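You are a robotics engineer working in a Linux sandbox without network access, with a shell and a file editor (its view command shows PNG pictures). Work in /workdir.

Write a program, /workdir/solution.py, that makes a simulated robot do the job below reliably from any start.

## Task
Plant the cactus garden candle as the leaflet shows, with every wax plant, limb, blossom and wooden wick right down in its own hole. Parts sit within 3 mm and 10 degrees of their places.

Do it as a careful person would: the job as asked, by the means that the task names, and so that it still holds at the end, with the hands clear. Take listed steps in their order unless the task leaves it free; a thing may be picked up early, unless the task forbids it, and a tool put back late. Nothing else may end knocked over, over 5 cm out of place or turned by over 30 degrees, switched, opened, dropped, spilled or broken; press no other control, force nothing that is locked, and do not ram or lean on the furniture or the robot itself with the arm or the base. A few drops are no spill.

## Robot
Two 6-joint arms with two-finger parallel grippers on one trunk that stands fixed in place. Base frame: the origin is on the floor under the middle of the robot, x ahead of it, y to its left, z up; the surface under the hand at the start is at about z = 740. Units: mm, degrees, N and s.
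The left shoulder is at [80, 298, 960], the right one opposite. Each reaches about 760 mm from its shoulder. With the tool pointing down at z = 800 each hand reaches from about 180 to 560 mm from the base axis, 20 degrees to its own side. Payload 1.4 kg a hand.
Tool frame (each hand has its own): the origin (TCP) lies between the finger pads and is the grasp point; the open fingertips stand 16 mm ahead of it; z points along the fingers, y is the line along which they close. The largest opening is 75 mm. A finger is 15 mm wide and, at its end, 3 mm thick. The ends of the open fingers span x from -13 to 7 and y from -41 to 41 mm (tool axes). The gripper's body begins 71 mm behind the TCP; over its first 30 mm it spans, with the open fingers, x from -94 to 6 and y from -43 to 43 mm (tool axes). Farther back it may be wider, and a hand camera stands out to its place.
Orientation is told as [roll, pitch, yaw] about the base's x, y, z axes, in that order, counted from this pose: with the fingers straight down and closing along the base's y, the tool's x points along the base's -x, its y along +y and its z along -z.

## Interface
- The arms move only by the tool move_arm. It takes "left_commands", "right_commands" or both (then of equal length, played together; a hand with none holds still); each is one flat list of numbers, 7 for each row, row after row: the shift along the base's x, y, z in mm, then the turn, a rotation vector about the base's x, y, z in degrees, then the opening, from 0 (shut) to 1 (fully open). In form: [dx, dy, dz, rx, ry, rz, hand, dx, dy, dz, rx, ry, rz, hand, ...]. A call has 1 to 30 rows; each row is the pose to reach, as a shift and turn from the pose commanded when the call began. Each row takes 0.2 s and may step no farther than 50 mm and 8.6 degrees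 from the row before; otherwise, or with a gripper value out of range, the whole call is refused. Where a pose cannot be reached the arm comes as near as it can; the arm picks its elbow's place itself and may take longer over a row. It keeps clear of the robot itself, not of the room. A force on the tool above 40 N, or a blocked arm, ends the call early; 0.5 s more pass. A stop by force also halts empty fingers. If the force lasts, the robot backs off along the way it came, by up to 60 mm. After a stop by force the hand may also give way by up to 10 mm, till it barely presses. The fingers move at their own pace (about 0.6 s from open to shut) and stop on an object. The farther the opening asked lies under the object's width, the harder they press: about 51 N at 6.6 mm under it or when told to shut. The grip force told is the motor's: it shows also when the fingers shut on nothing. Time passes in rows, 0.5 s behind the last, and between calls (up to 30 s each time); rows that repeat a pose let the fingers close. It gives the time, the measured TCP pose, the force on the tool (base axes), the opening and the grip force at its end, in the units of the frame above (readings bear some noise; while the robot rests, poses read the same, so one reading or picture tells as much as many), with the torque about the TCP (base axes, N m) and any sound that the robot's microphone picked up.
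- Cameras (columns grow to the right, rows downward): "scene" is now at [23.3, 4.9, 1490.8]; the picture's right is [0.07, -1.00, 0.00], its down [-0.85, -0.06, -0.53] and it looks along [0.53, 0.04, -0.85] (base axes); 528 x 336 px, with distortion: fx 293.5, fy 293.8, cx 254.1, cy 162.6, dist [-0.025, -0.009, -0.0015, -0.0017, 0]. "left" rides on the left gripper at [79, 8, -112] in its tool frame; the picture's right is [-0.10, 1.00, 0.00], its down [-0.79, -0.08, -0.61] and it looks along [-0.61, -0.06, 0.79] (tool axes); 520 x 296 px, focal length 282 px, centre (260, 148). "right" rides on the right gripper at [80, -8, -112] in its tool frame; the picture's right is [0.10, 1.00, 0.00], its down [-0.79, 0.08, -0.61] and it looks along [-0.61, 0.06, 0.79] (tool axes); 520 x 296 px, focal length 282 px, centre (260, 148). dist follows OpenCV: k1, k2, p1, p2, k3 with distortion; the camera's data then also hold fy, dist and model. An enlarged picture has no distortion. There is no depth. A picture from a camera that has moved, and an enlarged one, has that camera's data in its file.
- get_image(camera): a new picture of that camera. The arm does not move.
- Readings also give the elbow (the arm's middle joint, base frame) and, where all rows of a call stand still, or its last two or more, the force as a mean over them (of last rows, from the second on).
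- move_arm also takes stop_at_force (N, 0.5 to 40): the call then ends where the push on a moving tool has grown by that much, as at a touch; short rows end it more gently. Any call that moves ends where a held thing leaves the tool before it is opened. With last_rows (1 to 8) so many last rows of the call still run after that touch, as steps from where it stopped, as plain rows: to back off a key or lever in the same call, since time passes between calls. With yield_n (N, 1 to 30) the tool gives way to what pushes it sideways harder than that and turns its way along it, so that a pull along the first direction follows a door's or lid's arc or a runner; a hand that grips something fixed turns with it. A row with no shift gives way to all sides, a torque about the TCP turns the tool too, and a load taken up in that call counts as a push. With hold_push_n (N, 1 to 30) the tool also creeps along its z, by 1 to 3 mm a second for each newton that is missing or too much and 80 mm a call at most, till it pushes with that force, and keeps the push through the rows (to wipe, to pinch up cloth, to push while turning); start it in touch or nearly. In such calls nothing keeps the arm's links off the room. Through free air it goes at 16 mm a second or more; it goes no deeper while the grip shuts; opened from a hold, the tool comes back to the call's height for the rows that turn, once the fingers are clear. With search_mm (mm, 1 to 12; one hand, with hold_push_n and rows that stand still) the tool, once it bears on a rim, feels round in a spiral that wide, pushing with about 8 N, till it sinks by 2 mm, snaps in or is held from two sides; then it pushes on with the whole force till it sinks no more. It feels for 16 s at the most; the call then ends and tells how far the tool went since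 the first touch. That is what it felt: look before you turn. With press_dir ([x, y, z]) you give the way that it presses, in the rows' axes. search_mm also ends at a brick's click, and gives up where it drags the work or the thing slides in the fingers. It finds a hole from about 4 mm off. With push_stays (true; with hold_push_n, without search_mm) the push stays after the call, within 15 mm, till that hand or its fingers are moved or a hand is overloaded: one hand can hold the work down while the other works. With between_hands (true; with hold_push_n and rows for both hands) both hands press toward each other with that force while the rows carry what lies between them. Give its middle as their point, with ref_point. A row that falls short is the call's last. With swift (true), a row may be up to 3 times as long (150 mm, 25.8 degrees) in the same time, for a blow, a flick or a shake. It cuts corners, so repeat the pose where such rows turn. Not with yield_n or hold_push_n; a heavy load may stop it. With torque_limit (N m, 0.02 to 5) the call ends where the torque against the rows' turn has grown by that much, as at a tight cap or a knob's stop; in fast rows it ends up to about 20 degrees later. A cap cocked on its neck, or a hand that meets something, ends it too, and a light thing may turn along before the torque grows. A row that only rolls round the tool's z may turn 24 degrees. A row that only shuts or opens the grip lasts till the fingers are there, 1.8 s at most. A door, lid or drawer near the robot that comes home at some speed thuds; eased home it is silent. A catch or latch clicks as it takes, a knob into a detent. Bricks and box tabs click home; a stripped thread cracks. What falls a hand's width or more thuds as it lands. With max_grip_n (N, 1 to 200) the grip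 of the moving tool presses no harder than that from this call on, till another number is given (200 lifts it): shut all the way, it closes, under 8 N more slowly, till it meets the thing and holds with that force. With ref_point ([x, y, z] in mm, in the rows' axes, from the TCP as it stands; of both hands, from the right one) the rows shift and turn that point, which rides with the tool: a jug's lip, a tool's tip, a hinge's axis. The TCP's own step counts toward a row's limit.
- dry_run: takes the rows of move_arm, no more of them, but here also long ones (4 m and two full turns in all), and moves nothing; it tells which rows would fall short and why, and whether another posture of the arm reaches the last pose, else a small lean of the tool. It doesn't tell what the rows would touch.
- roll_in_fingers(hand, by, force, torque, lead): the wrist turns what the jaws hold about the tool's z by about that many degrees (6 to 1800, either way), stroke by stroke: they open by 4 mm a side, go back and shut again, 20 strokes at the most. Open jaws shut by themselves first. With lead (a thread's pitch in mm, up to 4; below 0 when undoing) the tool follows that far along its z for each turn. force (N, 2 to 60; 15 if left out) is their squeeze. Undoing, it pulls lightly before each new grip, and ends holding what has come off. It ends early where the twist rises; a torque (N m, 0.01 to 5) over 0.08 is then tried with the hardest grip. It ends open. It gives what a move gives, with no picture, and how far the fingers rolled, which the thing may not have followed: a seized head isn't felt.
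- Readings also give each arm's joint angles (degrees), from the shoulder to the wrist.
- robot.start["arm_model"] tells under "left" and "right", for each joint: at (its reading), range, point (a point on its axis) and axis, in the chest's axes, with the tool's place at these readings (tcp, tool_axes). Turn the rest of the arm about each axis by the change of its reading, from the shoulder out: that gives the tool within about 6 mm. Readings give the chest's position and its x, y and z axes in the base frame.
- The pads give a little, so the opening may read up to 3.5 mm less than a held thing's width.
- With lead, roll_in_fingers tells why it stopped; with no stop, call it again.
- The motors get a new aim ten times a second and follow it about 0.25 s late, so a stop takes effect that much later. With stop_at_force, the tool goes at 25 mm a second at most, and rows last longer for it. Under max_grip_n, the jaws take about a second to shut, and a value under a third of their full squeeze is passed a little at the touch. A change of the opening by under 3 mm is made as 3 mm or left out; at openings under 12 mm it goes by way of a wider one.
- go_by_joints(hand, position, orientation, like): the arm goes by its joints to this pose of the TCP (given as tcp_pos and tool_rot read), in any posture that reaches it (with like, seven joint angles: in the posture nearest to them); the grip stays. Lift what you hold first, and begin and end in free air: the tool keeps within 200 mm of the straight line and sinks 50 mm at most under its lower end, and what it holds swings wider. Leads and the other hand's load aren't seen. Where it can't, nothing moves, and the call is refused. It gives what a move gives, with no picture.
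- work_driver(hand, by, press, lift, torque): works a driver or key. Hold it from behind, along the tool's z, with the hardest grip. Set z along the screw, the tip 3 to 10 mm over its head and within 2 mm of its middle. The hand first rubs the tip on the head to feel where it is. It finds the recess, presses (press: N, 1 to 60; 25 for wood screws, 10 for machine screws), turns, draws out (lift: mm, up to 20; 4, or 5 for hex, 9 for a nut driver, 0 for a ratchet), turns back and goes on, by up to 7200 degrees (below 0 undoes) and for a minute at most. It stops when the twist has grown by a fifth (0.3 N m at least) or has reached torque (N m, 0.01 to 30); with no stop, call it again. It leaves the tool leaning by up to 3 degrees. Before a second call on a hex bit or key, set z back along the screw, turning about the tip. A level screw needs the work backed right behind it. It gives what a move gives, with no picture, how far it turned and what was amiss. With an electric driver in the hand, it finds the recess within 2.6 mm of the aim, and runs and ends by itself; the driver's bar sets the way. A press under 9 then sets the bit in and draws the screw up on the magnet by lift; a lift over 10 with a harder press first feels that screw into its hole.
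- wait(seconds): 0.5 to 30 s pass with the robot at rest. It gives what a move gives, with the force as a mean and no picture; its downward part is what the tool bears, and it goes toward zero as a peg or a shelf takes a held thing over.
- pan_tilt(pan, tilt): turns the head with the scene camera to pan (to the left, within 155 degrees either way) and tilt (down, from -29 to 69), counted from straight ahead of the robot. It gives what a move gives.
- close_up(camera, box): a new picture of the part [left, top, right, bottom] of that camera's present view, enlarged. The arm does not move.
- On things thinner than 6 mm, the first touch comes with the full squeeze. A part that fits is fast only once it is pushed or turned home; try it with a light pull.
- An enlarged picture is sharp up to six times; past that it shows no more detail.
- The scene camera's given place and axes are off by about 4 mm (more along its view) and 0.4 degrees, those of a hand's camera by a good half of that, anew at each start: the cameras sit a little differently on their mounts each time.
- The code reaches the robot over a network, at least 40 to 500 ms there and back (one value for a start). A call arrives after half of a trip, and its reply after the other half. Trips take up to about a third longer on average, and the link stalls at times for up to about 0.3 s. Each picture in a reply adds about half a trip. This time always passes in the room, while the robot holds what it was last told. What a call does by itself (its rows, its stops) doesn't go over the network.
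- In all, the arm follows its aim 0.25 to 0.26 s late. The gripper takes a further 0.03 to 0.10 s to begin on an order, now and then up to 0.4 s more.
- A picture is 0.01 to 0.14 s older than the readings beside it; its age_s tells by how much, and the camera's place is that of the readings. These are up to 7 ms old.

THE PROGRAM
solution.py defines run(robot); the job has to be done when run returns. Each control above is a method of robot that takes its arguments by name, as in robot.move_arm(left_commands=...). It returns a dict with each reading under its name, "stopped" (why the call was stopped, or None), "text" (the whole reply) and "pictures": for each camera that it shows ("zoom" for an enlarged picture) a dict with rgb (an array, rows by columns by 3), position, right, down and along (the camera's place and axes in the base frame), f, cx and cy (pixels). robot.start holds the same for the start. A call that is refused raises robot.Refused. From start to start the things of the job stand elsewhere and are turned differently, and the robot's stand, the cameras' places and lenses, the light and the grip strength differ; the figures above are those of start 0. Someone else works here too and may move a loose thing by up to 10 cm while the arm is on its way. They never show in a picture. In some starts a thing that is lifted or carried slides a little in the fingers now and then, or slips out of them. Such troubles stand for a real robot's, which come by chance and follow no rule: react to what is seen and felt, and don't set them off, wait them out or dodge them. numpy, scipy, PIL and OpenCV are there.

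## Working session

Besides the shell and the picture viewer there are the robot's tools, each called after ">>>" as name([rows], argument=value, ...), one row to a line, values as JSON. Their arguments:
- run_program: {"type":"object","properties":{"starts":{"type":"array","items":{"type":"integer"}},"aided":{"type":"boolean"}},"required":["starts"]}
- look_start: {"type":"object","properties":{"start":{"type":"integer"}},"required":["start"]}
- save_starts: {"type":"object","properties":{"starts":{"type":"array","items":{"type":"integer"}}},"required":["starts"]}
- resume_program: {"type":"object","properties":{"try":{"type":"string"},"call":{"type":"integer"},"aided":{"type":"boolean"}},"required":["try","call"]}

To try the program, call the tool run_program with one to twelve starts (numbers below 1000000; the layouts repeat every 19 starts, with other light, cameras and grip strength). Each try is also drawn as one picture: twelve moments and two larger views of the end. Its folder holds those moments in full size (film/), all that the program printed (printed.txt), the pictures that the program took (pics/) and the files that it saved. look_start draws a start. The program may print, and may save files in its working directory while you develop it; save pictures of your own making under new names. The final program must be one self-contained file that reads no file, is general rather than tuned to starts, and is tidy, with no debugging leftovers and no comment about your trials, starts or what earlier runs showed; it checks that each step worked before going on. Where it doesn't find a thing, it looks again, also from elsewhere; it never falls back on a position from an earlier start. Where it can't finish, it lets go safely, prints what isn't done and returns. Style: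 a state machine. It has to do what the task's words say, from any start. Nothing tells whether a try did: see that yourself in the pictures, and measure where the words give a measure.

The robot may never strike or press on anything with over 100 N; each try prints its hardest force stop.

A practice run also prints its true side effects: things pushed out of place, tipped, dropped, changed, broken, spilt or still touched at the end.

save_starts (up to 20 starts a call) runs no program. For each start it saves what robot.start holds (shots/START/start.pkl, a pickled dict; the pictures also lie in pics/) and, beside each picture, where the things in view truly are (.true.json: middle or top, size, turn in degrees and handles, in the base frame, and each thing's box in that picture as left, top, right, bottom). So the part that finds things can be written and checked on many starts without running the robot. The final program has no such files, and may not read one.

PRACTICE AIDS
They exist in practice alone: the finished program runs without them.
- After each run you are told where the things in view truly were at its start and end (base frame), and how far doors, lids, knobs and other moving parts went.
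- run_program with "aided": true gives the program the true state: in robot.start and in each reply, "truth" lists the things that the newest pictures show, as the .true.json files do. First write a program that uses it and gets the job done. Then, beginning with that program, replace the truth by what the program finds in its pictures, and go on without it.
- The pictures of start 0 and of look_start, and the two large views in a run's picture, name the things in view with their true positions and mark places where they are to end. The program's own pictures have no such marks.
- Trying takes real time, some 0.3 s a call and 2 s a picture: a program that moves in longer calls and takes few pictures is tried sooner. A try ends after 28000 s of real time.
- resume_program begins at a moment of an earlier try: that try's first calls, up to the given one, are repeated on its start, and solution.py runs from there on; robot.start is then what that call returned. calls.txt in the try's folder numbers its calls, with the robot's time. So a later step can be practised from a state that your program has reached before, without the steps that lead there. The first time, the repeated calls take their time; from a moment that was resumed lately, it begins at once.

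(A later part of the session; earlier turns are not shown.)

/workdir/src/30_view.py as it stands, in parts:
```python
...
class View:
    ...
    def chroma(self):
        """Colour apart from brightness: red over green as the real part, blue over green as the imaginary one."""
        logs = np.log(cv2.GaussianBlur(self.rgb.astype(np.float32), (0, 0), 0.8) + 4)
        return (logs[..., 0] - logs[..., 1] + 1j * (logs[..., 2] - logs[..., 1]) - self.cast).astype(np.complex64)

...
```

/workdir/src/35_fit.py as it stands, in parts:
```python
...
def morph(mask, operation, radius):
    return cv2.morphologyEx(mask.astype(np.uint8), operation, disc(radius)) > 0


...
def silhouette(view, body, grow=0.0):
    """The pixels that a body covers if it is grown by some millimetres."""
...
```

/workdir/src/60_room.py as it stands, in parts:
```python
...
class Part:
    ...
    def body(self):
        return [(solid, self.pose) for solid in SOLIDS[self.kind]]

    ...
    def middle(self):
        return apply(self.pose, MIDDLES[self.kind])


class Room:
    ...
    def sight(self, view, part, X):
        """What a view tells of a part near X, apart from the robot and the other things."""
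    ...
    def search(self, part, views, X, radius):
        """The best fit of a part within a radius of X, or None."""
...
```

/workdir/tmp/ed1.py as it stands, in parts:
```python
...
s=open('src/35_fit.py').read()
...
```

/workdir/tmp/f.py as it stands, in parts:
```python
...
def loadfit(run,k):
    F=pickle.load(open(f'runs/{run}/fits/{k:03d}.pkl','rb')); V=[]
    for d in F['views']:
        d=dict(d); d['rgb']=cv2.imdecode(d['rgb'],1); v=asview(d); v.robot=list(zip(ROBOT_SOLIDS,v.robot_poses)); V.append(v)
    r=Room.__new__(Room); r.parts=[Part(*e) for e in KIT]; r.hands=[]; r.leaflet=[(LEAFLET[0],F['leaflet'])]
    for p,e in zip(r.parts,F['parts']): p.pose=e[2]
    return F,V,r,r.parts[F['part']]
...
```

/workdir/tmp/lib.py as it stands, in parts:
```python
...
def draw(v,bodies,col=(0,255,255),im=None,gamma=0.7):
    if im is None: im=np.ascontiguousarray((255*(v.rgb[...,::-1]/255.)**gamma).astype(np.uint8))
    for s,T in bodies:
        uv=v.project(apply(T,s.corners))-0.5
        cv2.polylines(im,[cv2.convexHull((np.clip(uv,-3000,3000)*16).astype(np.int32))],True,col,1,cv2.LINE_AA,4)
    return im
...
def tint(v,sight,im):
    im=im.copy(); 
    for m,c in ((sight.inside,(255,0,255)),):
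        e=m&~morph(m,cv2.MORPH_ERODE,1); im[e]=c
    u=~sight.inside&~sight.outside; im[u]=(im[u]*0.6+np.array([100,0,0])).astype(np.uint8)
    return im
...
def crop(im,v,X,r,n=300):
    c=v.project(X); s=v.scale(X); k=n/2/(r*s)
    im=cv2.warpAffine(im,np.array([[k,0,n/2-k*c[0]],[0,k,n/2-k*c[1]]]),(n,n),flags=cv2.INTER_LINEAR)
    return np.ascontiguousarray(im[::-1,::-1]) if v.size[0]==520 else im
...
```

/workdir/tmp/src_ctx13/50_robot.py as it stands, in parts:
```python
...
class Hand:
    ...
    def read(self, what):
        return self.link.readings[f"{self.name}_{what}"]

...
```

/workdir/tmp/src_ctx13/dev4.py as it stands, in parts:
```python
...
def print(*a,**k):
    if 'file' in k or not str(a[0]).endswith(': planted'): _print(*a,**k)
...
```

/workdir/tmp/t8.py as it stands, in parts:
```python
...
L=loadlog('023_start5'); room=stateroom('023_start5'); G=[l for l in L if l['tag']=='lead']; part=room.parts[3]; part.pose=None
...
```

```bash
cd /workdir && cat src/50_robot.py
```

```text
# ---------------------------------------------------------------- the robot
FRICTION = np.array([0.15, 0.4, 0.3, 0.25, 0.25, 0.2])
# The joints' stiffness in N mm for each square degree.
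STIFFNESS = np.array([80, 80, 80, 20, 10, 10]) * 1000 * np.radians(1) ** 2
FULL_OPENING, STANDOFF, LIFT = 75.0, 38.0, 32.0
# The squeeze in newtons of one hand, and of each of two hands on the same small part, whose petals bear the sum.
GRIP_FORCE, SHARED_GRIP_FORCE = 20.0, 11.0
LEVERS = np.array([11, 11, 8, 5, 3.5, 2.5])


class Trouble(Exception):
    """A step did not go as planned."""


class Link:
    """The line to the robot. It keeps the latest readings and the board's place."""

    def __init__(self, robot):
        self.robot, self.readings = robot, dict(robot.start)
        self.tools = {hand: read_pose(self.readings, hand) for hand in SIDE}
        self.base = np.eye(4)
        self.free = np.ones(len(MARKS), bool)

    def call(self, name, **arguments):
        reply = getattr(self.robot, name)(**arguments)
        self.readings.update(reply)
        self.tools.update({hand: read_pose(reply, hand) for hand in SIDE if hand + "_tcp_pos" in reply})
        return reply

    def enlarge(self, camera, wide, middle, zoom):
        half = wide.size / 2 / np.clip(zoom, 1, 6)
        middle = np.clip(middle, half, wide.size - half)
        box = [float(v) for v in (*(middle - half), *(middle + half))]
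        picture = self.call("close_up", camera=camera, box=box)["pictures"]["zoom"]
        return View(picture, wide.pose @ inverse(wide.given) @ given_pose(picture), wide.cast)


class Head:
    """The scene camera."""

    def __init__(self, link):
        self.link = link
        self.calibration = Calibration(self.cameras, [8, 8, 6, 0.8, 0.8, 0.8], [0.2, 0.2, 0.2, 0.01, 0.01, 0.01])
        self.wide = None

    def cameras(self, given, errors):
        T = self.link.base @ given
        return frame(twist(errors)[..., :3, :3] @ T[:3, :3], T[:3, 3] + errors[..., :3])

    def turn(self, pan, tilt):
        self.link.call("pan_tilt", pan=pan, tilt=tilt)
        picture = self.link.call("get_image", camera="scene")["pictures"]["scene"]
        self.wide = View(picture, given_pose(picture))

    def look(self, X, zoom, learn=False):
        self.wide.pose = self.cameras(self.wide.given, self.calibration.errors)
        view = self.link.enlarge("scene", self.wide, self.wide.project(X), zoom)
        if learn:
            self.calibration.learn(view.given, view, self.link.free)
            view.pose = self.cameras(view.given, self.calibration.errors)
        return view


def tool_of_camera(R, mount, ray, X, distance):
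    """Tool frames of the turns R whose camera has X on a ray of its own."""
    return frame(R, X - R @ (mount[:3, 3] + distance * mount[:3, :3] @ ray))


def fall_risk(X):
    """Grows with the height of places, and as they near the table's front edge."""
    return (-170 - X[..., 0]).clip(0) + 0.3 * (X[..., 2] - 880).clip(0)


def in_sight(camera, X, share):
    """Whether a place lies within a share of the field of a hand's camera."""
    Y = apply(inverse(camera), X)
    return (np.abs(Y[:2]) < share * Y[2] * np.array([0.92, 0.52])).all()


class Hand:
    """An arm with its gripper and camera. Frames are true ones, joints are as read."""

    def __init__(self, link, name):
        self.link, self.name, self.other = link, name, None
        self.aim, self.opening, self.force = self.joints(), FULL_OPENING, GRIP_FORCE
        self.part, self.hold, self.width = None, None, 0.0
        self.wide, self.cast, self.slack = None, 0j, 2.0
        self.lag, self.side, self.play = np.zeros(6), np.ones(6), np.zeros(18)
        self.mount = self.given_mount = inverse(link.tools[name]) @ given_pose(link.readings["pictures"][name])
        self.root = frame(p=[60, 300 * SIDE[name], 960])
        self.calibration = Calibration(self.cameras,
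                                       [2, 2, 2, 2.5, 2.5, 3, 8, 8, 4, 0.7, 1.2, 1] + [0.3] * 6,
                                       [0.12, 0.08, 0.1, 0.18, 0.18, 0.12] + [0] * 12)

    def read(self, what):
        return self.link.readings[f"{self.name}_{what}"]

    def joints(self):
        return backward(self.name, self.link.tools[self.name])[0]

    def trailing(self):
        """How far the tool lies from its aim."""
        return apart(forward(self.name, self.aim), self.link.tools[self.name])[0]

    def base(self, errors):
        return self.link.base @ self.root @ twist(errors[..., 6:12]) @ inverse(self.root)

    def errors(self):
        """The arm's lasting errors, and those that the last pictures showed in its present posture."""
        return self.calibration.errors + self.play

    def frames(self, q, errors=None):
        errors = self.errors() if errors is None else errors
        return self.base(errors) @ np.array(links(self.name, q + errors[..., :6]))

    def cameras(self, q, errors=None):
        errors = self.errors() if errors is None else errors
        return self.frames(q, errors)[-1] @ twist(errors[..., 12:]) @ self.mount

    def tool(self):
        return self.frames(self.joints())[-1]

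    def body(self):
        frames = self.frames(self.joints())
        return list(zip(LINKS, frames)) + gripper(self.name, frames[-1], self.read("finger_gap"))

    def carry(self):
        """Keeps the pose of a held part up with the tool."""
        if self.part:
            self.part.pose = self.tool() @ self.hold

    def slipped(self):
        """Whether the fingers have shut farther than their grasp allows."""
        return self.read("finger_gap") < 0.6 * self.width - 2

    def mend(self, shift, slack):
        """Takes in that the tool truly lies by a shift from where it was thought to be, within a slack."""
        self.play[6:9] += shift @ self.link.base[:3, :3]
        self.slack = min(self.slack, slack)
        self.wide.pose = shifted(self.wide.pose, shift)
        self.carry()

    def in_view(self):
        """The solids of the gripper that its own camera can see."""
        return gripper(self.name, self.tool(), self.read("finger_gap"))[:7]

    def solve(self, T):
        """Joints for true tool frames, and the degrees that they keep from their ends."""
        errors = self.errors()
        q, margin = backward(self.name, inverse(self.base(errors)) @ T)
        q = q - errors[:6]
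        return q, np.minimum(margin, np.minimum(q - LOW, HIGH - q).min(-1))

    def room(self, q, terrain, least=0, opening=None, body=None):
        """The tiers of margin that rows of joints keep from the terrain, the arm itself, and a body.

        Left to itself, it takes the gripper as it is, with its load, and the other arm for the body.
        """
        frames, (points, needs) = self.frames(q), gripper_points(self.name, self.opening if opening is None else opening)
        if opening is None and self.part:
            cloud = PART_CLOUDS[self.part.kind]
            points, needs = np.vstack([points, apply(self.hold, cloud.points)]), np.r_[needs, cloud.needs]
        if body is None:
            body = self.other.body() + (self.other.part.body() if self.other.part not in (None, self.part) else [])
        X, needs = apply(frames[-1], points), np.maximum(needs, np.reshape(least, (-1, 1))) + np.zeros((len(q), 1), int)
        tiers = terrain.room(X, needs)
        clear = tiers > 0
        frames, X, needs = frames[:, clear], X[clear], needs[clear]
        upper, *lower = [apply(T, cloud.points) for T, cloud in zip(frames, LINK_CLOUDS)]
        lower = np.concatenate(lower, axis=1)
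        itself = np.minimum(room_from(apply(inverse(frames[0]), X), 5, [(LINKS[0], np.eye(4))]),
                            room_from(X, 5, [(SHOULDER, self.link.base @ self.root)]))
        itself[(np.abs(upper[..., 1]) > WALLS).any(1)] = 0
        tiers[clear] = np.min([tiers[clear], 2 * itself, terrain.room(lower, np.array(5)), room_from(X, needs, body),
                               room_from(np.concatenate([upper, lower], axis=1), 5, body)], axis=0)
        return tiers

    def aloof(self, q):
        """Whether rows of joints leave the other arm room to work."""
        *frames, tools = self.frames(q)
        X = [apply(T, cloud.points) for T, cloud in zip(frames, LINK_CLOUDS)]
        X.append(apply(tools, gripper_points(self.name, self.opening)[0]))
        return room_from(np.concatenate(X, axis=1), 9, self.other.body()) > 0

    def route(self, goal, terrain):
        """A short and clear path of joints to the goal that the robot accepts, or None.

        It leads through stations: first a few over and behind its ends, then ever more that are strewn about.
        """
        def cost(a, b):
            length = np.linalg.norm((b - a) * LEVERS)
            q = np.linspace(a, b, int(length / 8) + 2)
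            places = self.frames(q)[-1][:, :3, 3]
            from_ends = cdist(places, ends[:, :3, 3])
            tiers = self.room(q, terrain, (from_ends.min(1) / 7).astype(int).clip(0, 4))
            if (tiers[from_ends[:, 0] > 20] == 0).any():
                return np.inf
            risks = 0.3 * (835 - places[:, 2]).clip(0) + (0.3 * fall_risk(places) if self.part else 0)
            return 25 + length + (np.array([400, 80, 30, 6, 0])[tiers] + risks).sum()

        if self.room(goal[None], terrain)[0] == 0:
            return None
        ends, chance = self.frames(np.array([self.aim, goal]))[-1], np.random.default_rng(0)
        ways = (25 * UP, 55 * UP, 100 * UP, -40 * ends[:, :3, 2], 30 * UP - 80 * ends[:, :3, 2])
        q, margin = self.solve(np.concatenate([shifted(ends, way) for way in ways]))
        stations, known, refusals = np.vstack([self.aim, goal, q[margin > 2]]), {}, 0
        for count in (0, 150, 500):
            if count:
                spreads = chance.uniform(5, 50, (count, 1)) * [0.8, 0.6, 0.6, 1, 1, 1]
                q = np.clip(self.aim + chance.random((count, 1)).round(1) * (goal - self.aim)
                            + spreads * chance.normal(size=(count, 6)), LOW + 8, HIGH - 8)
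                stations = np.vstack([stations, q[self.room(q, terrain, 4) > 1]])
            costs = 25 + cdist(stations * LEVERS, stations * LEVERS)
            far = costs > np.sort(costs, axis=1)[:, :13][:, -1:]
            costs[far & far.T] = np.inf
            for (i, j), value in known.items():
                costs[i, j] = value
            while len(known) < 150 + count and refusals < 8:
                before, path = dijkstra(costs, indices=0, return_predecessors=True)[1], [1]
                while path[0] > 0:
                    path.insert(0, before[path[0]])
                if path[0] < 0:
                    break
                legs = list(zip(path, path[1:]))
                new = [leg for leg in legs if leg not in known]
                if not new and self.accepts(self.rows(stations[path[1:]])):
                    return list(stations[path[1:]])
                refusals += not new
                leg = (new or [max(legs, key=known.get)])[-1]
                costs[leg] = known[leg] = cost(*stations[list(leg)]) if new else np.inf
        return None

    def commands(self, rows):
        origin, numbers, turn = forward(self.name, self.aim), [], np.zeros(3)
        for T in forward(self.name, np.array(rows)):
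            short = np.degrees(rotvec(T[:3, :3] @ origin[:3, :3].T))
            turn = min(short, short - 360 * unit(short + 1e-9), key=lambda v: np.linalg.norm(v - turn))
            numbers += [*(T[:3, 3] - origin[:3, 3]), *turn, self.opening / FULL_OPENING]
        return {self.name + "_commands": [float(v) for v in numbers]}

    def accepts(self, rows):
        try:
            reply = self.link.call("dry_run", **self.commands(rows[::-(len(rows) // 30 + 1)][:30][::-1]))
        except self.link.robot.Refused:
            return False
        return "fall short" not in reply["text"]

    def send(self, rows, **options):
        """Plays rows of joints; raises Trouble if the arm does not get through them."""
        self.wide, self.slack = None, max(self.slack, 1.0)
        for batch in np.split(np.array(rows), range(30, len(rows), 30)):
            reply = self.link.call("move_arm", **self.commands(batch), **options)
            short = re.search(r"out of reach.*?row (\d+)", reply["text"])
            self.aim = self.joints() if reply["stopped"] else batch[int(short[1]) - 1 if short else -1]
            self.carry()
            if reply["stopped"] or short:
                self.anchor()
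                raise Trouble(f"the {self.name} arm did not get through: {reply['stopped'] or 'out of reach'}")

    def anchor(self):
        """Has the robot aim at the pose that it measures, with the elbow bent the usual way."""
        q, like = self.joints(), list(self.read("joint angles"))
        like[3] = max(like[3], float(LOW[2]))
        with suppress(self.link.robot.Refused):
            self.link.call("go_by_joints", hand=self.name, position=self.read("tcp_pos"),
                           orientation=self.read("tool_rot"), like=like)
            self.aim = q

    def rows(self, path, step=44.0):
        """Divides a path of joints into rows that the robot accepts."""
        rows = [self.aim]
        for goal in np.clip(path, LOW, HIGH):
            count = 1
            while True:
                piece = np.linspace(rows[-1], goal, count + 1)
                frames = forward(self.name, piece)
                if all(d < step and a < 8 for d, a in map(apart, frames, frames[1:])):
                    break
                count += 1 + count // 6
            rows += list(piece[1:])
        return rows[1:]

    def travel(self, path):
        """Follows a path at speed, and eases into its corners and its end."""
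        eased = []
        for start, goal in zip([self.aim] + path, path):
            length = max(np.linalg.norm((goal - start) * LEVERS), 1)
            eased += [goal + (start - goal) * rest / length for rest in (24, 7, 0) if rest < length]
        self.lag, self.play, self.slack = np.zeros(6), np.zeros(18), 2.0
        self.send(self.rows(eased))
        if self.trailing() > 6.5:
            self.anchor()
            self.send(self.rows(path[-1:]))

    def reach(self, goal, terrain):
        """Goes to some joints if there is a clear way."""
        path = self.route(goal, terrain) if np.abs(goal - self.aim).max() > 0.5 else []
        if path:
            self.travel(path)
        return path is not None

    def glide(self, shift, step=4.0):
        """Shifts the tool along a straight line, each joint led by as much as its friction holds it back."""
        start, count = self.joints(), int(np.linalg.norm(shift) / step) + 1
        line, margins = self.solve(shifted(np.array([self.tool()] * (count + 1)), np.linspace(0, shift, count + 1)))
        line = line[np.minimum.accumulate(margins) > 0]
        if len(line) > 1:
            lag = np.where(np.abs(line[-1] - start) > 0.15, np.sign(line[-1] - start) * FRICTION, self.aim - start)
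            self.send(self.rows([(self.aim + start + lag) / 2, *(line + lag)]))

    def withdraw(self, terrain):
        """Takes a load out of a cramped place: up, or if that way is not clear, back along the fingers.

        A peg that sticks in its hole is worked loose, since a hard pull would drag the board. It tells whether the load came.
        """
        start, at = self.tool(), self.part.pose[:3, 3]
        self.glide(12 * UP)
        for force in (1, 2, 3, 0):
            if self.tool()[2, 3] > start[2, 3] + 6.5 or self.trailing() < 7:
                break
            self.press(shifted(start, 10 * bool(force) * UP), at, -force, force)
        else:
            return False
        tool = self.tool()
        ways = np.array([(LIFT - 12) * UP, -STANDOFF * tool[:3, 2]])
        self.glide(ways[(self.room(self.solve(shifted(np.array([tool] * 2), ways))[0], terrain) > 0).argmax()])
        return True

    def creep(self, T, start, fresh=False):
        """Comes to T slowly from the shift `start`, each joint turning one known way, so that its friction repeats.

        It learns from each try, and gives the shift that is left.
        """
        goal, margin = self.solve(T)
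        if margin < 0:
            raise Trouble(f"the {self.name} arm does not reach there")
        back = self.solve(shifted(T, start))[0] - goal
        if fresh:
            self.side = np.sign(np.where(np.abs(back) > 0.12, back, self.joints() - goal + 1e-9))
            self.lag = -self.side * FRICTION
        shares = (1, 1, 0.7, 0.5, 0.35, 0.25, 0.17, 0.1, 0.05, 0)
        self.send(self.rows([goal + self.lag + share * (back + 3 * self.side * FRICTION) for share in shares]))
        self.lag += 0.85 * np.clip(goal - self.joints(), -0.5, 0.5)
        return T[:3, 3] - self.tool()[:3, 3]

    def creep_on(self, T):
        """Goes on from a creep to T, as slowly and with the same lead."""
        count = int(apart(T, self.tool())[0] / 1.2) + 2
        self.send(self.rows(np.linspace(self.aim, self.solve(T)[0] + self.lag, count + 1)[1:]))

    def press(self, T, at, force, sway=0.0):
        """Aims at T and presses down through the place `at`, which circles and turns to and fro by `sway` mm and degrees."""
        share = np.linspace(0, 1, 30 if sway else 5)
        swell, angle = sway * np.sqrt(np.sin(np.pi * share).clip(0)), 2 * np.pi * share
        turns = axis_turn(2, swell * np.sin(2 * angle))
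        circle = swell[:, None] * np.c_[np.cos(3 * angle), np.sin(3 * angle), 0 * angle]
        q = self.solve(T)[0]
        levers = (apply(self.frames(q + np.eye(6))[-1] @ inverse(T), at)[:, 2] - at[2])
        rows = self.solve(frame(turns, at + circle - turns @ at) @ T)[0] - force * levers / STIFFNESS
        self.send(self.rows(rows + np.outer((1 - 5 * share).clip(0, 0.75), self.aim - rows[0])))

    def grip(self, opening, force=GRIP_FORCE):
        if (opening, force) != (self.opening, self.force):
            self.opening, self.force = float(opening), force
            self.send([self.aim], max_grip_n=force)

    def look(self):
        """A wide picture. The holes that it shows correct the places of the camera and the tool."""
        for _ in range(4):
            picture, before = self.link.call("get_image", camera=self.name)["pictures"][self.name], self.link.tools[self.name]
            self.link.tools[self.name] = given_pose(picture) @ inverse(self.given_mount)
            if apart(before, self.link.tools[self.name])[0] < 1:
                break
        q = self.joints()
        self.wide = View(picture, self.cameras(q), self.cast)
        errors, marks = self.calibration.learn(q, self.wide, self.link.free)
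        if marks:
            self.play, self.slack = errors - self.calibration.errors, 0.4
        self.wide.pose = self.cameras(q)
        self.carry()

    def zoom(self, X, radius):
        zoom = self.wide.size[1] / 2 / (radius * self.wide.scale(X))
        view = self.link.enlarge(self.name, self.wide, self.wide.project(X), zoom)
        view.hand, view.slack = self, self.slack * max(np.linalg.norm(X - view.eye) / 300, 1)
        return view

    def find_fingers(self, views):
        """Learns where the camera truly sits, from what stays dark in like views before several grounds."""
        tool, gap = self.tool(), self.read("finger_gap")
        view, body = views[-1], gripper(self.name, np.eye(4), gap)
        tips = [Solid(apply(pose, solid.corners)) for solid, pose in (body[0], body[3])]
        near = silhouette(view, [(solid, tool) for solid in tips], 5)
        rest = silhouette(view, [(solid, tool @ pose) for solid, pose in body[1:3] + body[4:]], 2)
        grey = cv2.GaussianBlur(np.max([view.rgb.max(2) for view in views], axis=0), (0, 0), 0.6)
        dark = grey < cv2.threshold(grey[near], 0, 1, cv2.THRESH_OTSU)[0]
        view.slack = 0.01
        fit = Fit(tips, [Sight(view, dark & near, ~dark, rest)], tool, tool, [3, 3, 3, 0.05, 0.05, 0.05], 4)
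        if fit.clash < 0.03:
            self.mount = inverse(fit.pose) @ tool @ self.mount

    def lookouts(self, X, distances):
        """Joints from which the camera faces X, with the camera's frames."""
        heading, lean, roll = np.meshgrid(np.arange(-135, 136, 15), np.arange(-12, 100, 11), (-80, -40, 0, 40, 80))
        R = tool_turn(heading.ravel(), lean.ravel(), roll.ravel())
        tools = np.concatenate([tool_of_camera(R, self.mount, unit(np.array([0, down, 1])), X, distance)
                                for down in (0, -0.3) for distance in distances])
        q, margin = self.solve(tools)
        good = (margin > 10) & (np.abs(q[:, 4]) < 70) & (tools[:, 2, 3] > TABLE + 50)
        return q[good], tools[good] @ self.mount

    def marks_in_view(self, cameras):
        Y = apply(inverse(cameras), MARKS[self.link.free])
        steep = (cameras[:, None, 2, 3] - MARKS[self.link.free, 2]) > 0.28 * np.linalg.norm(Y, axis=-1)
        return (steep & (np.abs(Y[..., :2]) < Y[..., 2:] * [0.88, 0.5]).all(-1) & (Y[..., 2] < 520)
                & ((Y[..., 1] < -0.1 * Y[..., 2]) | (np.abs(Y[..., 0]) < 0.2 * Y[..., 2]))).sum(1)
```

```bash
cd /workdir && export OMP_NUM_THREADS=1 && cat > tmp/a1.py <<'EOF'
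exec(open('tmp/f.py').read().split("TINT=True")[0])
run='054_start110'; ims=[]
for k in (132,133,137,138):
    F,V,r,p=loadfit(run,k)
    for v in V:
        if v.hand is None:
            X=p.middle(); s=r.sight(v,p,X)
            core=morph(silhouette(v,p.body()),cv2.MORPH_ERODE,2)
            c=v.chroma[core]; print(k,'cast',v.cast,'chroma',np.percentile(c.real,[10,50,90]),np.percentile(c.imag,[10,50,90]),'rgb',np.median(v.rgb[core],0),'in',(core&s.inside).sum()/core.sum(),'out',(core&s.outside).sum()/core.sum())
            ims+= [crop(draw(v,[]),v,X,25,250),crop(tint(v,s,draw(v,[])),v,X,25,250)]
        else:
            core=morph(silhouette(v,p.body()),cv2.MORPH_ERODE,2);c=v.chroma[core]; print('   ',v.hand,'cast',v.cast,'chroma',np.percentile(c.real,[10,50,90]),np.percentile(c.imag,[10,50,90]),'rgb',np.median(v.rgb[core],0))
cv2.imwrite('tmp/o.png',np.vstack([np.hstack(ims[:4]),np.hstack(ims[4:8])]))
EOF
python tmp/a1.py
```

```text
    left cast (-0.019836023449897766+0.02390049397945404j) chroma [0.52 0.72 0.82] [-1.19 -0.84 -0.5 ] rgb [111.  54.  22.]
    right cast (-0.01933009922504425+0.013079270720481873j) chroma [0.52 0.7  0.8 ] [-1.3  -0.91 -0.48] rgb [132.  67.  24.]
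132 cast 0j chroma [-0.4  -0.27 -0.17] [-0.45 -0.26 -0.01] rgb [54. 72. 53.] in 0.0 out 0.5963391136801541
    right cast (-0.01933009922504425+0.013079270720481873j) chroma [0.25 0.7  0.82] [-1.4 -0.9 -0.2] rgb [129.  63.  22.]
133 cast 0j chroma [-0.77 -0.35 -0.16] [-0.48 -0.24  0.35] rgb [38. 55. 45.] in 0.0 out 0.04528650646950092
    left cast (-0.019836023449897766+0.02390049397945404j) chroma [-0.29  0.49  0.8 ] [-1.18 -0.45 -0.1 ] rgb [68. 46. 30.]
    right cast (-0.01933009922504425+0.013079270720481873j) chroma [0.44 0.65 0.8 ] [-1.46 -0.91 -0.46] rgb [114.  62.  23.]
137 cast 0j chroma [-0.95 -0.68 -0.21] [-0.42  0.28  0.41] rgb [31. 66. 72.] in 0.0 out 0.0051813471502590676
    left cast (-0.019836023449897766+0.02390049397945404j) chroma [-0.46  0.71  0.87] [-1.4  -0.83 -0.09] rgb [123.  63.  26.]
    right cast (-0.01933009922504425+0.013079270720481873j) chroma [0.36 0.66 0.8 ] [-1.28 -0.92 -0.36] rgb [152.  79.  29.]
138 cast 0j chroma [-0.8  -0.28 -0.13] [-0.46 -0.29  0.32] rgb [50. 66. 52.] in 0.0 out 0.22793487574978577
```

View /workdir/tmp/o.png

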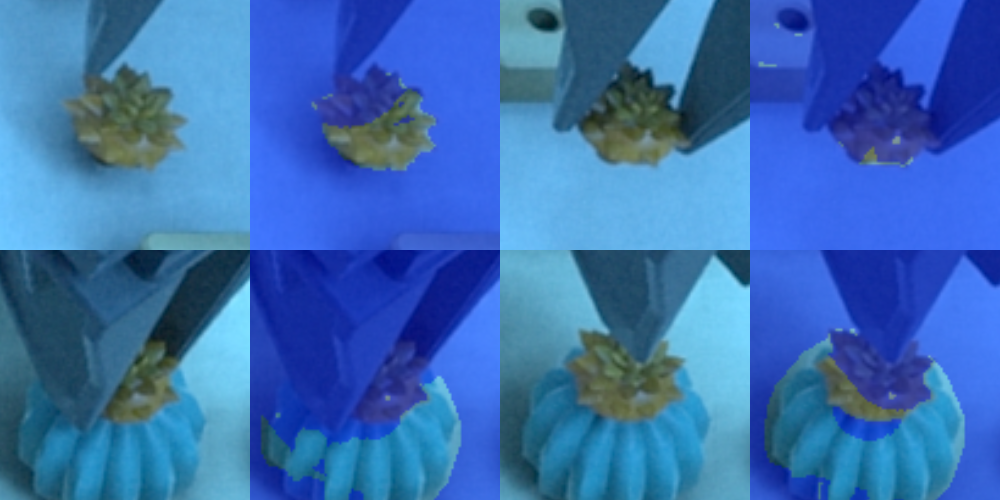

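```bash
cd /workdir && export OMP_NUM_THREADS=1 && ls runs/054_start110/pics | grep scene | head; python - <<'EOF'
import cv2,glob,numpy as np,re,json
fs=sorted(glob.glob('runs/054_start110/pics/*.png'),key=lambda f:int(re.search(r'/(\d+)_',f)[1]))
print(fs[:16])
ims=[cv2.resize(cv2.imread(f),(400,255)) for f in fs[:12]]
for im,f in zip(ims,fs): cv2.putText(im,f.split('/')[-1],(3,14),0,0.5,(0,0,255),1)
cv2.imwrite('tmp/o.png',np.vstack([np.hstack(ims[i:i+4]) for i in (0,4,8)]))
EOF
```

```text
000_scene.json
000_scene.png
005_scene.json
005_scene.png
['runs/054_start110/pics/1115_zoom.png', 'runs/054_start110/pics/1844_zoom.png', 'runs/054_start110/pics/2845_zoom.png', 'runs/054_start110/pics/106_zoom.png', 'runs/054_start110/pics/2050_zoom.png', 'runs/054_start110/pics/408_zoom.png', 'runs/054_start110/pics/366_zoom.png', 'runs/054_start110/pics/786_zoom.png', 'runs/054_start110/pics/2776_left.png', 'runs/054_start110/pics/3320_left.png', 'runs/054_start110/pics/1230_left.png', 'runs/054_start110/pics/266_left.png', 'runs/054_start110/pics/090_right.png', 'runs/054_start110/pics/014_left.png', 'runs/054_start110/pics/687_left.png', 'runs/054_start110/pics/1285_left.png']
```

View /workdir/tmp/o.png

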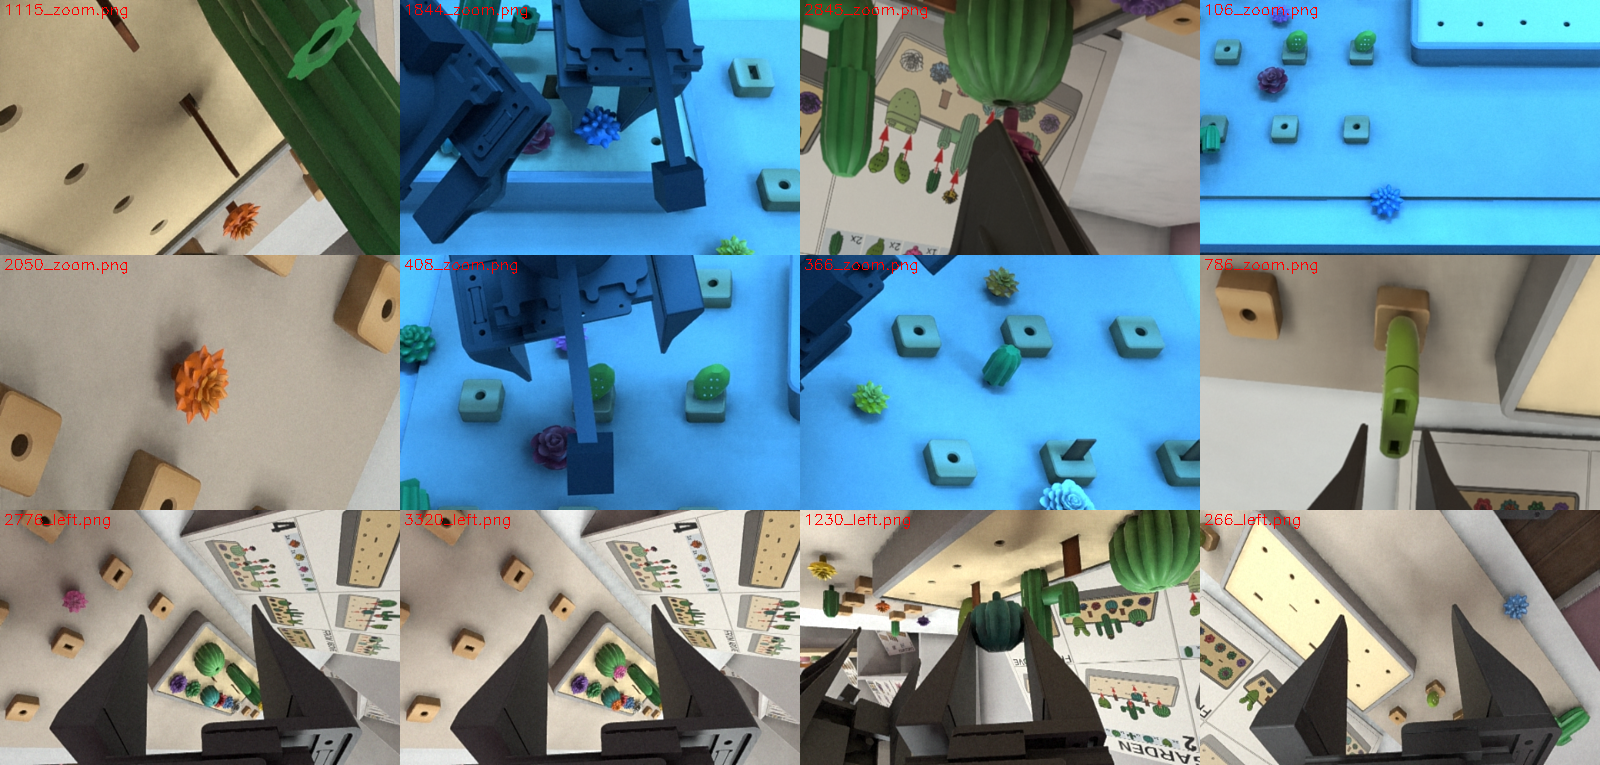

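```bash
cd /workdir && export OMP_NUM_THREADS=1 && ls shots | tr '\n' ' '; ls runs | wc -l; ls runs/054_start110/pics | sort | head -12; du -sh runs; df -h /workdir | tail -1; python - <<'EOF'
import cv2,glob,numpy as np,re
seen={}
for d in sorted(glob.glob('runs/*_start*')):
    s=int(d.split('start')[-1])
    if s in seen: continue
    f=glob.glob(d+'/pics/000_*.png')
    if len(f)>=3: seen[s]=d
print(len(seen))
for s,d in sorted(seen.items()):
    o=[]
    for c in('scene','left','right'):
        im=cv2.imread(f'{d}/pics/000_{c}.png')[...,::-1].astype(float); L=np.log(im+4); m=im.max(2)>np.percentile(im.max(2),60)
        o.append((np.median((L[...,0]-L[...,1])[m]),np.median((L[...,2]-L[...,1])[m]),np.percentile(im.max(2),80)))
    o=np.array(o)
    if np.abs(o[:,:2]-[0.06,-0.08]).max()>0.14 or o[:,2].min()<110 or o[:,2].max()>245: print(s,o.round(2).tolist())
EOF
```

```text
0 1 10 11 12 13 14 15 16 17 18 2 3 4 5 6 7 8 9 190
000_left.json
000_left.png
000_right.json
000_right.png
000_scene.json
000_scene.png
005_scene.json
005_scene.png
006_zoom.json
006_zoom.png
007_zoom.json
007_zoom.png
17G	runs
/dev/vda        252G   19G   63G  24% /
67
96 [[0.07, -0.07, 214.0], [0.04, -0.02, 187.0], [0.21, -0.18, 193.0]]
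109 [[0.09, -0.06, 207.0], [0.05, -0.03, 210.0], [-0.08, 0.02, 202.0]]
110 [[-0.83, 0.15, 255.0], [0.02, -0.01, 197.0], [0.0, -0.03, 231.0]]
```

>>> save_starts(starts=[1000,1001,1002,1003,1004,1005,1006,1007,1008,1009,1010,1011,1012,1013,1014,1015,1016,1017,1018,1019])

```text
shots/1000: start.pkl, pics/000_scene.true.json, pics/000_right.true.json, pics/000_left.true.json
shots/1001: start.pkl, pics/000_scene.true.json, pics/000_right.true.json, pics/000_left.true.json
shots/1002: start.pkl, pics/000_scene.true.json, pics/000_right.true.json, pics/000_left.true.json
shots/1003: start.pkl, pics/000_scene.true.json, pics/000_right.true.json, pics/000_left.true.json
shots/1004: start.pkl, pics/000_scene.true.json, pics/000_right.true.json, pics/000_left.true.json
shots/1005: start.pkl, pics/000_scene.true.json, pics/000_right.true.json, pics/000_left.true.json
shots/1006: start.pkl, pics/000_scene.true.json, pics/000_right.true.json, pics/000_left.true.json
shots/1007: start.pkl, pics/000_scene.true.json, pics/000_right.true.json, pics/000_left.true.json
shots/1008: start.pkl, pics/000_scene.true.json, pics/000_right.true.json, pics/000_left.true.json
shots/1009: start.pkl, pics/000_scene.true.json, pics/000_right.true.json, pics/000_left.true.json
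shots/1010: start.pkl, pics/000_scene.true.json, pics/000_right.true.json, pics/000_left.true.json
shots/1011: start.pkl, pics/000_scene.true.json, pics/000_right.true.json, pics/000_left.true.json
shots/1012: start.pkl, pics/000_scene.true.json, pics/000_right.true.json, pics/000_left.true.json
shots/1013: start.pkl, pics/000_scene.true.json, pics/000_right.true.json, pics/000_left.true.json
shots/1014: start.pkl, pics/000_scene.true.json, pics/000_right.true.json, pics/000_left.true.json
shots/1015: start.pkl, pics/000_scene.true.json, pics/000_right.true.json, pics/000_left.true.json
shots/1016: start.pkl, pics/000_scene.true.json, pics/000_right.true.json, pics/000_left.true.json
shots/1017: start.pkl, pics/000_scene.true.json, pics/000_right.true.json, pics/000_left.true.json
shots/1018: start.pkl, pics/000_scene.true.json, pics/000_right.true.json, pics/000_left.true.json
shots/1019: start.pkl, pics/000_scene.true.json, pics/000_right.true.json, pics/000_left.true.json
```

View /workdir/runs/054_start110/pics/000_scene.png

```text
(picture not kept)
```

>>> save_starts(starts=[1020,1021,1022,1023,1024,1025,1026,1027,1028,1029,1030,1031,1032,1033,1034,1035,1036,1037,1038,1039])

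```text
shots/1020: start.pkl, pics/000_scene.true.json, pics/000_right.true.json, pics/000_left.true.json
shots/1021: start.pkl, pics/000_scene.true.json, pics/000_right.true.json, pics/000_left.true.json
shots/1022: start.pkl, pics/000_scene.true.json, pics/000_right.true.json, pics/000_left.true.json
shots/1023: start.pkl, pics/000_scene.true.json, pics/000_right.true.json, pics/000_left.true.json
shots/1024: start.pkl, pics/000_scene.true.json, pics/000_right.true.json, pics/000_left.true.json
shots/1025: start.pkl, pics/000_scene.true.json, pics/000_right.true.json, pics/000_left.true.json
shots/1026: start.pkl, pics/000_scene.true.json, pics/000_right.true.json, pics/000_left.true.json
shots/1027: start.pkl, pics/000_scene.true.json, pics/000_right.true.json, pics/000_left.true.json
shots/1028: start.pkl, pics/000_scene.true.json, pics/000_right.true.json, pics/000_left.true.json
shots/1029: start.pkl, pics/000_scene.true.json, pics/000_right.true.json, pics/000_left.true.json
shots/1030: start.pkl, pics/000_scene.true.json, pics/000_right.true.json, pics/000_left.true.json
shots/1031: start.pkl, pics/000_scene.true.json, pics/000_right.true.json, pics/000_left.true.json
shots/1032: start.pkl, pics/000_scene.true.json, pics/000_right.true.json, pics/000_left.true.json
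shots/1033: start.pkl, pics/000_scene.true.json, pics/000_right.true.json, pics/000_left.true.json
shots/1034: start.pkl, pics/000_scene.true.json, pics/000_right.true.json, pics/000_left.true.json
shots/1035: start.pkl, pics/000_scene.true.json, pics/000_right.true.json, pics/000_left.true.json
shots/1036: start.pkl, pics/000_scene.true.json, pics/000_right.true.json, pics/000_left.true.json
shots/1037: start.pkl, pics/000_scene.true.json, pics/000_right.true.json, pics/000_left.true.json
shots/1038: start.pkl, pics/000_scene.true.json, pics/000_right.true.json, pics/000_left.true.json
shots/1039: start.pkl, pics/000_scene.true.json, pics/000_right.true.json, pics/000_left.true.json
```

>>> save_starts(starts=[1040,1041,1042,1043,1044,1045,1046,1047,1048,1049,1050,1051,1052,1053,1054,1055,1056,1057,1058,1059])

```text
shots/1040: start.pkl, pics/000_scene.true.json, pics/000_right.true.json, pics/000_left.true.json
shots/1041: start.pkl, pics/000_scene.true.json, pics/000_right.true.json, pics/000_left.true.json
shots/1042: start.pkl, pics/000_scene.true.json, pics/000_right.true.json, pics/000_left.true.json
shots/1043: start.pkl, pics/000_scene.true.json, pics/000_right.true.json, pics/000_left.true.json
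shots/1044: start.pkl, pics/000_scene.true.json, pics/000_right.true.json, pics/000_left.true.json
shots/1045: start.pkl, pics/000_scene.true.json, pics/000_right.true.json, pics/000_left.true.json
shots/1046: start.pkl, pics/000_scene.true.json, pics/000_right.true.json, pics/000_left.true.json
shots/1047: start.pkl, pics/000_scene.true.json, pics/000_right.true.json, pics/000_left.true.json
shots/1048: start.pkl, pics/000_scene.true.json, pics/000_right.true.json, pics/000_left.true.json
shots/1049: start.pkl, pics/000_scene.true.json, pics/000_right.true.json, pics/000_left.true.json
shots/1050: start.pkl, pics/000_scene.true.json, pics/000_right.true.json, pics/000_left.true.json
shots/1051: start.pkl, pics/000_scene.true.json, pics/000_right.true.json, pics/000_left.true.json
shots/1052: start.pkl, pics/000_scene.true.json, pics/000_right.true.json, pics/000_left.true.json
shots/1053: start.pkl, pics/000_scene.true.json, pics/000_right.true.json, pics/000_left.true.json
shots/1054: start.pkl, pics/000_scene.true.json, pics/000_right.true.json, pics/000_left.true.json
shots/1055: start.pkl, pics/000_scene.true.json, pics/000_right.true.json, pics/000_left.true.json
shots/1056: start.pkl, pics/000_scene.true.json, pics/000_right.true.json, pics/000_left.true.json
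shots/1057: start.pkl, pics/000_scene.true.json, pics/000_right.true.json, pics/000_left.true.json
shots/1058: start.pkl, pics/000_scene.true.json, pics/000_right.true.json, pics/000_left.true.json
shots/1059: start.pkl, pics/000_scene.true.json, pics/000_right.true.json, pics/000_left.true.json
```

>>> save_starts(starts=[1060,1061,1062,1063,1064,1065,1066,1067,1068,1069,1070,1071,1072,1073,1074,1075,1076,1077,1078,1079])

```text
shots/1060: start.pkl, pics/000_scene.true.json, pics/000_right.true.json, pics/000_left.true.json
shots/1061: start.pkl, pics/000_scene.true.json, pics/000_right.true.json, pics/000_left.true.json
shots/1062: start.pkl, pics/000_scene.true.json, pics/000_right.true.json, pics/000_left.true.json
shots/1063: start.pkl, pics/000_scene.true.json, pics/000_right.true.json, pics/000_left.true.json
shots/1064: start.pkl, pics/000_scene.true.json, pics/000_right.true.json, pics/000_left.true.json
shots/1065: start.pkl, pics/000_scene.true.json, pics/000_right.true.json, pics/000_left.true.json
shots/1066: start.pkl, pics/000_scene.true.json, pics/000_right.true.json, pics/000_left.true.json
shots/1067: start.pkl, pics/000_scene.true.json, pics/000_right.true.json, pics/000_left.true.json
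shots/1068: start.pkl, pics/000_scene.true.json, pics/000_right.true.json, pics/000_left.true.json
shots/1069: start.pkl, pics/000_scene.true.json, pics/000_right.true.json, pics/000_left.true.json
shots/1070: start.pkl, pics/000_scene.true.json, pics/000_right.true.json, pics/000_left.true.json
shots/1071: start.pkl, pics/000_scene.true.json, pics/000_right.true.json, pics/000_left.true.json
shots/1072: start.pkl, pics/000_scene.true.json, pics/000_right.true.json, pics/000_left.true.json
shots/1073: start.pkl, pics/000_scene.true.json, pics/000_right.true.json, pics/000_left.true.json
shots/1074: start.pkl, pics/000_scene.true.json, pics/000_right.true.json, pics/000_left.true.json
shots/1075: start.pkl, pics/000_scene.true.json, pics/000_right.true.json, pics/000_left.true.json
shots/1076: start.pkl, pics/000_scene.true.json, pics/000_right.true.json, pics/000_left.true.json
shots/1077: start.pkl, pics/000_scene.true.json, pics/000_right.true.json, pics/000_left.true.json
shots/1078: start.pkl, pics/000_scene.true.json, pics/000_right.true.json, pics/000_left.true.json
shots/1079: start.pkl, pics/000_scene.true.json, pics/000_right.true.json, pics/000_left.true.json
```

>>> save_starts(starts=[1080,1081,1082,1083,1084,1085,1086,1087,1088,1089,1090,1091,1092,1093,1094,1095,1096,1097,1098,1099])

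```text
shots/1080: start.pkl, pics/000_scene.true.json, pics/000_right.true.json, pics/000_left.true.json
shots/1081: start.pkl, pics/000_scene.true.json, pics/000_right.true.json, pics/000_left.true.json
shots/1082: start.pkl, pics/000_scene.true.json, pics/000_right.true.json, pics/000_left.true.json
shots/1083: start.pkl, pics/000_scene.true.json, pics/000_right.true.json, pics/000_left.true.json
shots/1084: start.pkl, pics/000_scene.true.json, pics/000_right.true.json, pics/000_left.true.json
shots/1085: start.pkl, pics/000_scene.true.json, pics/000_right.true.json, pics/000_left.true.json
shots/1086: start.pkl, pics/000_scene.true.json, pics/000_right.true.json, pics/000_left.true.json
shots/1087: start.pkl, pics/000_scene.true.json, pics/000_right.true.json, pics/000_left.true.json
shots/1088: start.pkl, pics/000_scene.true.json, pics/000_right.true.json, pics/000_left.true.json
shots/1089: start.pkl, pics/000_scene.true.json, pics/000_right.true.json, pics/000_left.true.json
shots/1090: start.pkl, pics/000_scene.true.json, pics/000_right.true.json, pics/000_left.true.json
shots/1091: start.pkl, pics/000_scene.true.json, pics/000_right.true.json, pics/000_left.true.json
shots/1092: start.pkl, pics/000_scene.true.json, pics/000_right.true.json, pics/000_left.true.json
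shots/1093: start.pkl, pics/000_scene.true.json, pics/000_right.true.json, pics/000_left.true.json
shots/1094: start.pkl, pics/000_scene.true.json, pics/000_right.true.json, pics/000_left.true.json
shots/1095: start.pkl, pics/000_scene.true.json, pics/000_right.true.json, pics/000_left.true.json
shots/1096: start.pkl, pics/000_scene.true.json, pics/000_right.true.json, pics/000_left.true.json
shots/1097: start.pkl, pics/000_scene.true.json, pics/000_right.true.json, pics/000_left.true.json
shots/1098: start.pkl, pics/000_scene.true.json, pics/000_right.true.json, pics/000_left.true.json
shots/1099: start.pkl, pics/000_scene.true.json, pics/000_right.true.json, pics/000_left.true.json
```

```bash
cd /workdir && export OMP_NUM_THREADS=1 && cat > tmp/casts.py <<'EOF'
import cv2,glob,numpy as np,re
rows=[]
for d in sorted(glob.glob('shots/*')):
    s=int(d.split('/')[-1]); o=[]
    for c in('scene','left','right'):
        im=cv2.imread(f'{d}/pics/000_{c}.png')[...,::-1].astype(float); L=np.log(im+4); m=im.max(2)>=np.percentile(im.max(2),60)
        g=im.mean(2); 
        o.append((np.median((L[...,0]-L[...,1])[m]),np.median((L[...,2]-L[...,1])[m]),np.percentile(im.max(2),80)))
    o=np.array(o); rows.append(o)
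    if np.abs(o[:,:2]-[0.06,-0.08]).max()>0.14 or o[:,2].min()<130 or o[:,2].max()>245: print(s,o.round(2).tolist())
rows=np.array(rows); print(len(rows)); print(np.percentile(rows,[0,2,50,98,100],axis=0).round(2).reshape(5,-1))
EOF
python tmp/casts.py
```

```text
1091 [[0.01, -0.02, 197.0], [0.04, -0.03, 239.0], [0.0, -0.02, 255.0]]
119
[[-4.0000e-02 -8.0000e-02  1.6000e+02 -7.0000e-02 -1.3000e-01  1.6300e+02
  -6.0000e-02 -1.3000e-01  1.7200e+02]
 [-1.0000e-02 -6.0000e-02  1.6808e+02 -3.0000e-02 -1.1000e-01  1.7272e+02
  -5.0000e-02 -1.2000e-01  1.7508e+02]
 [ 4.0000e-02 -3.0000e-02  1.9900e+02  5.0000e-02 -3.0000e-02  2.0000e+02
   4.0000e-02 -5.0000e-02  2.1000e+02]
 [ 8.0000e-02  2.0000e-02  2.2864e+02  1.2000e-01  3.0000e-02  2.3200e+02
   9.0000e-02  0.0000e+00  2.3464e+02]
 [ 9.0000e-02  4.0000e-02  2.3100e+02  1.5000e-01  4.0000e-02  2.3900e+02
   1.2000e-01  3.0000e-02  2.5500e+02]]
```

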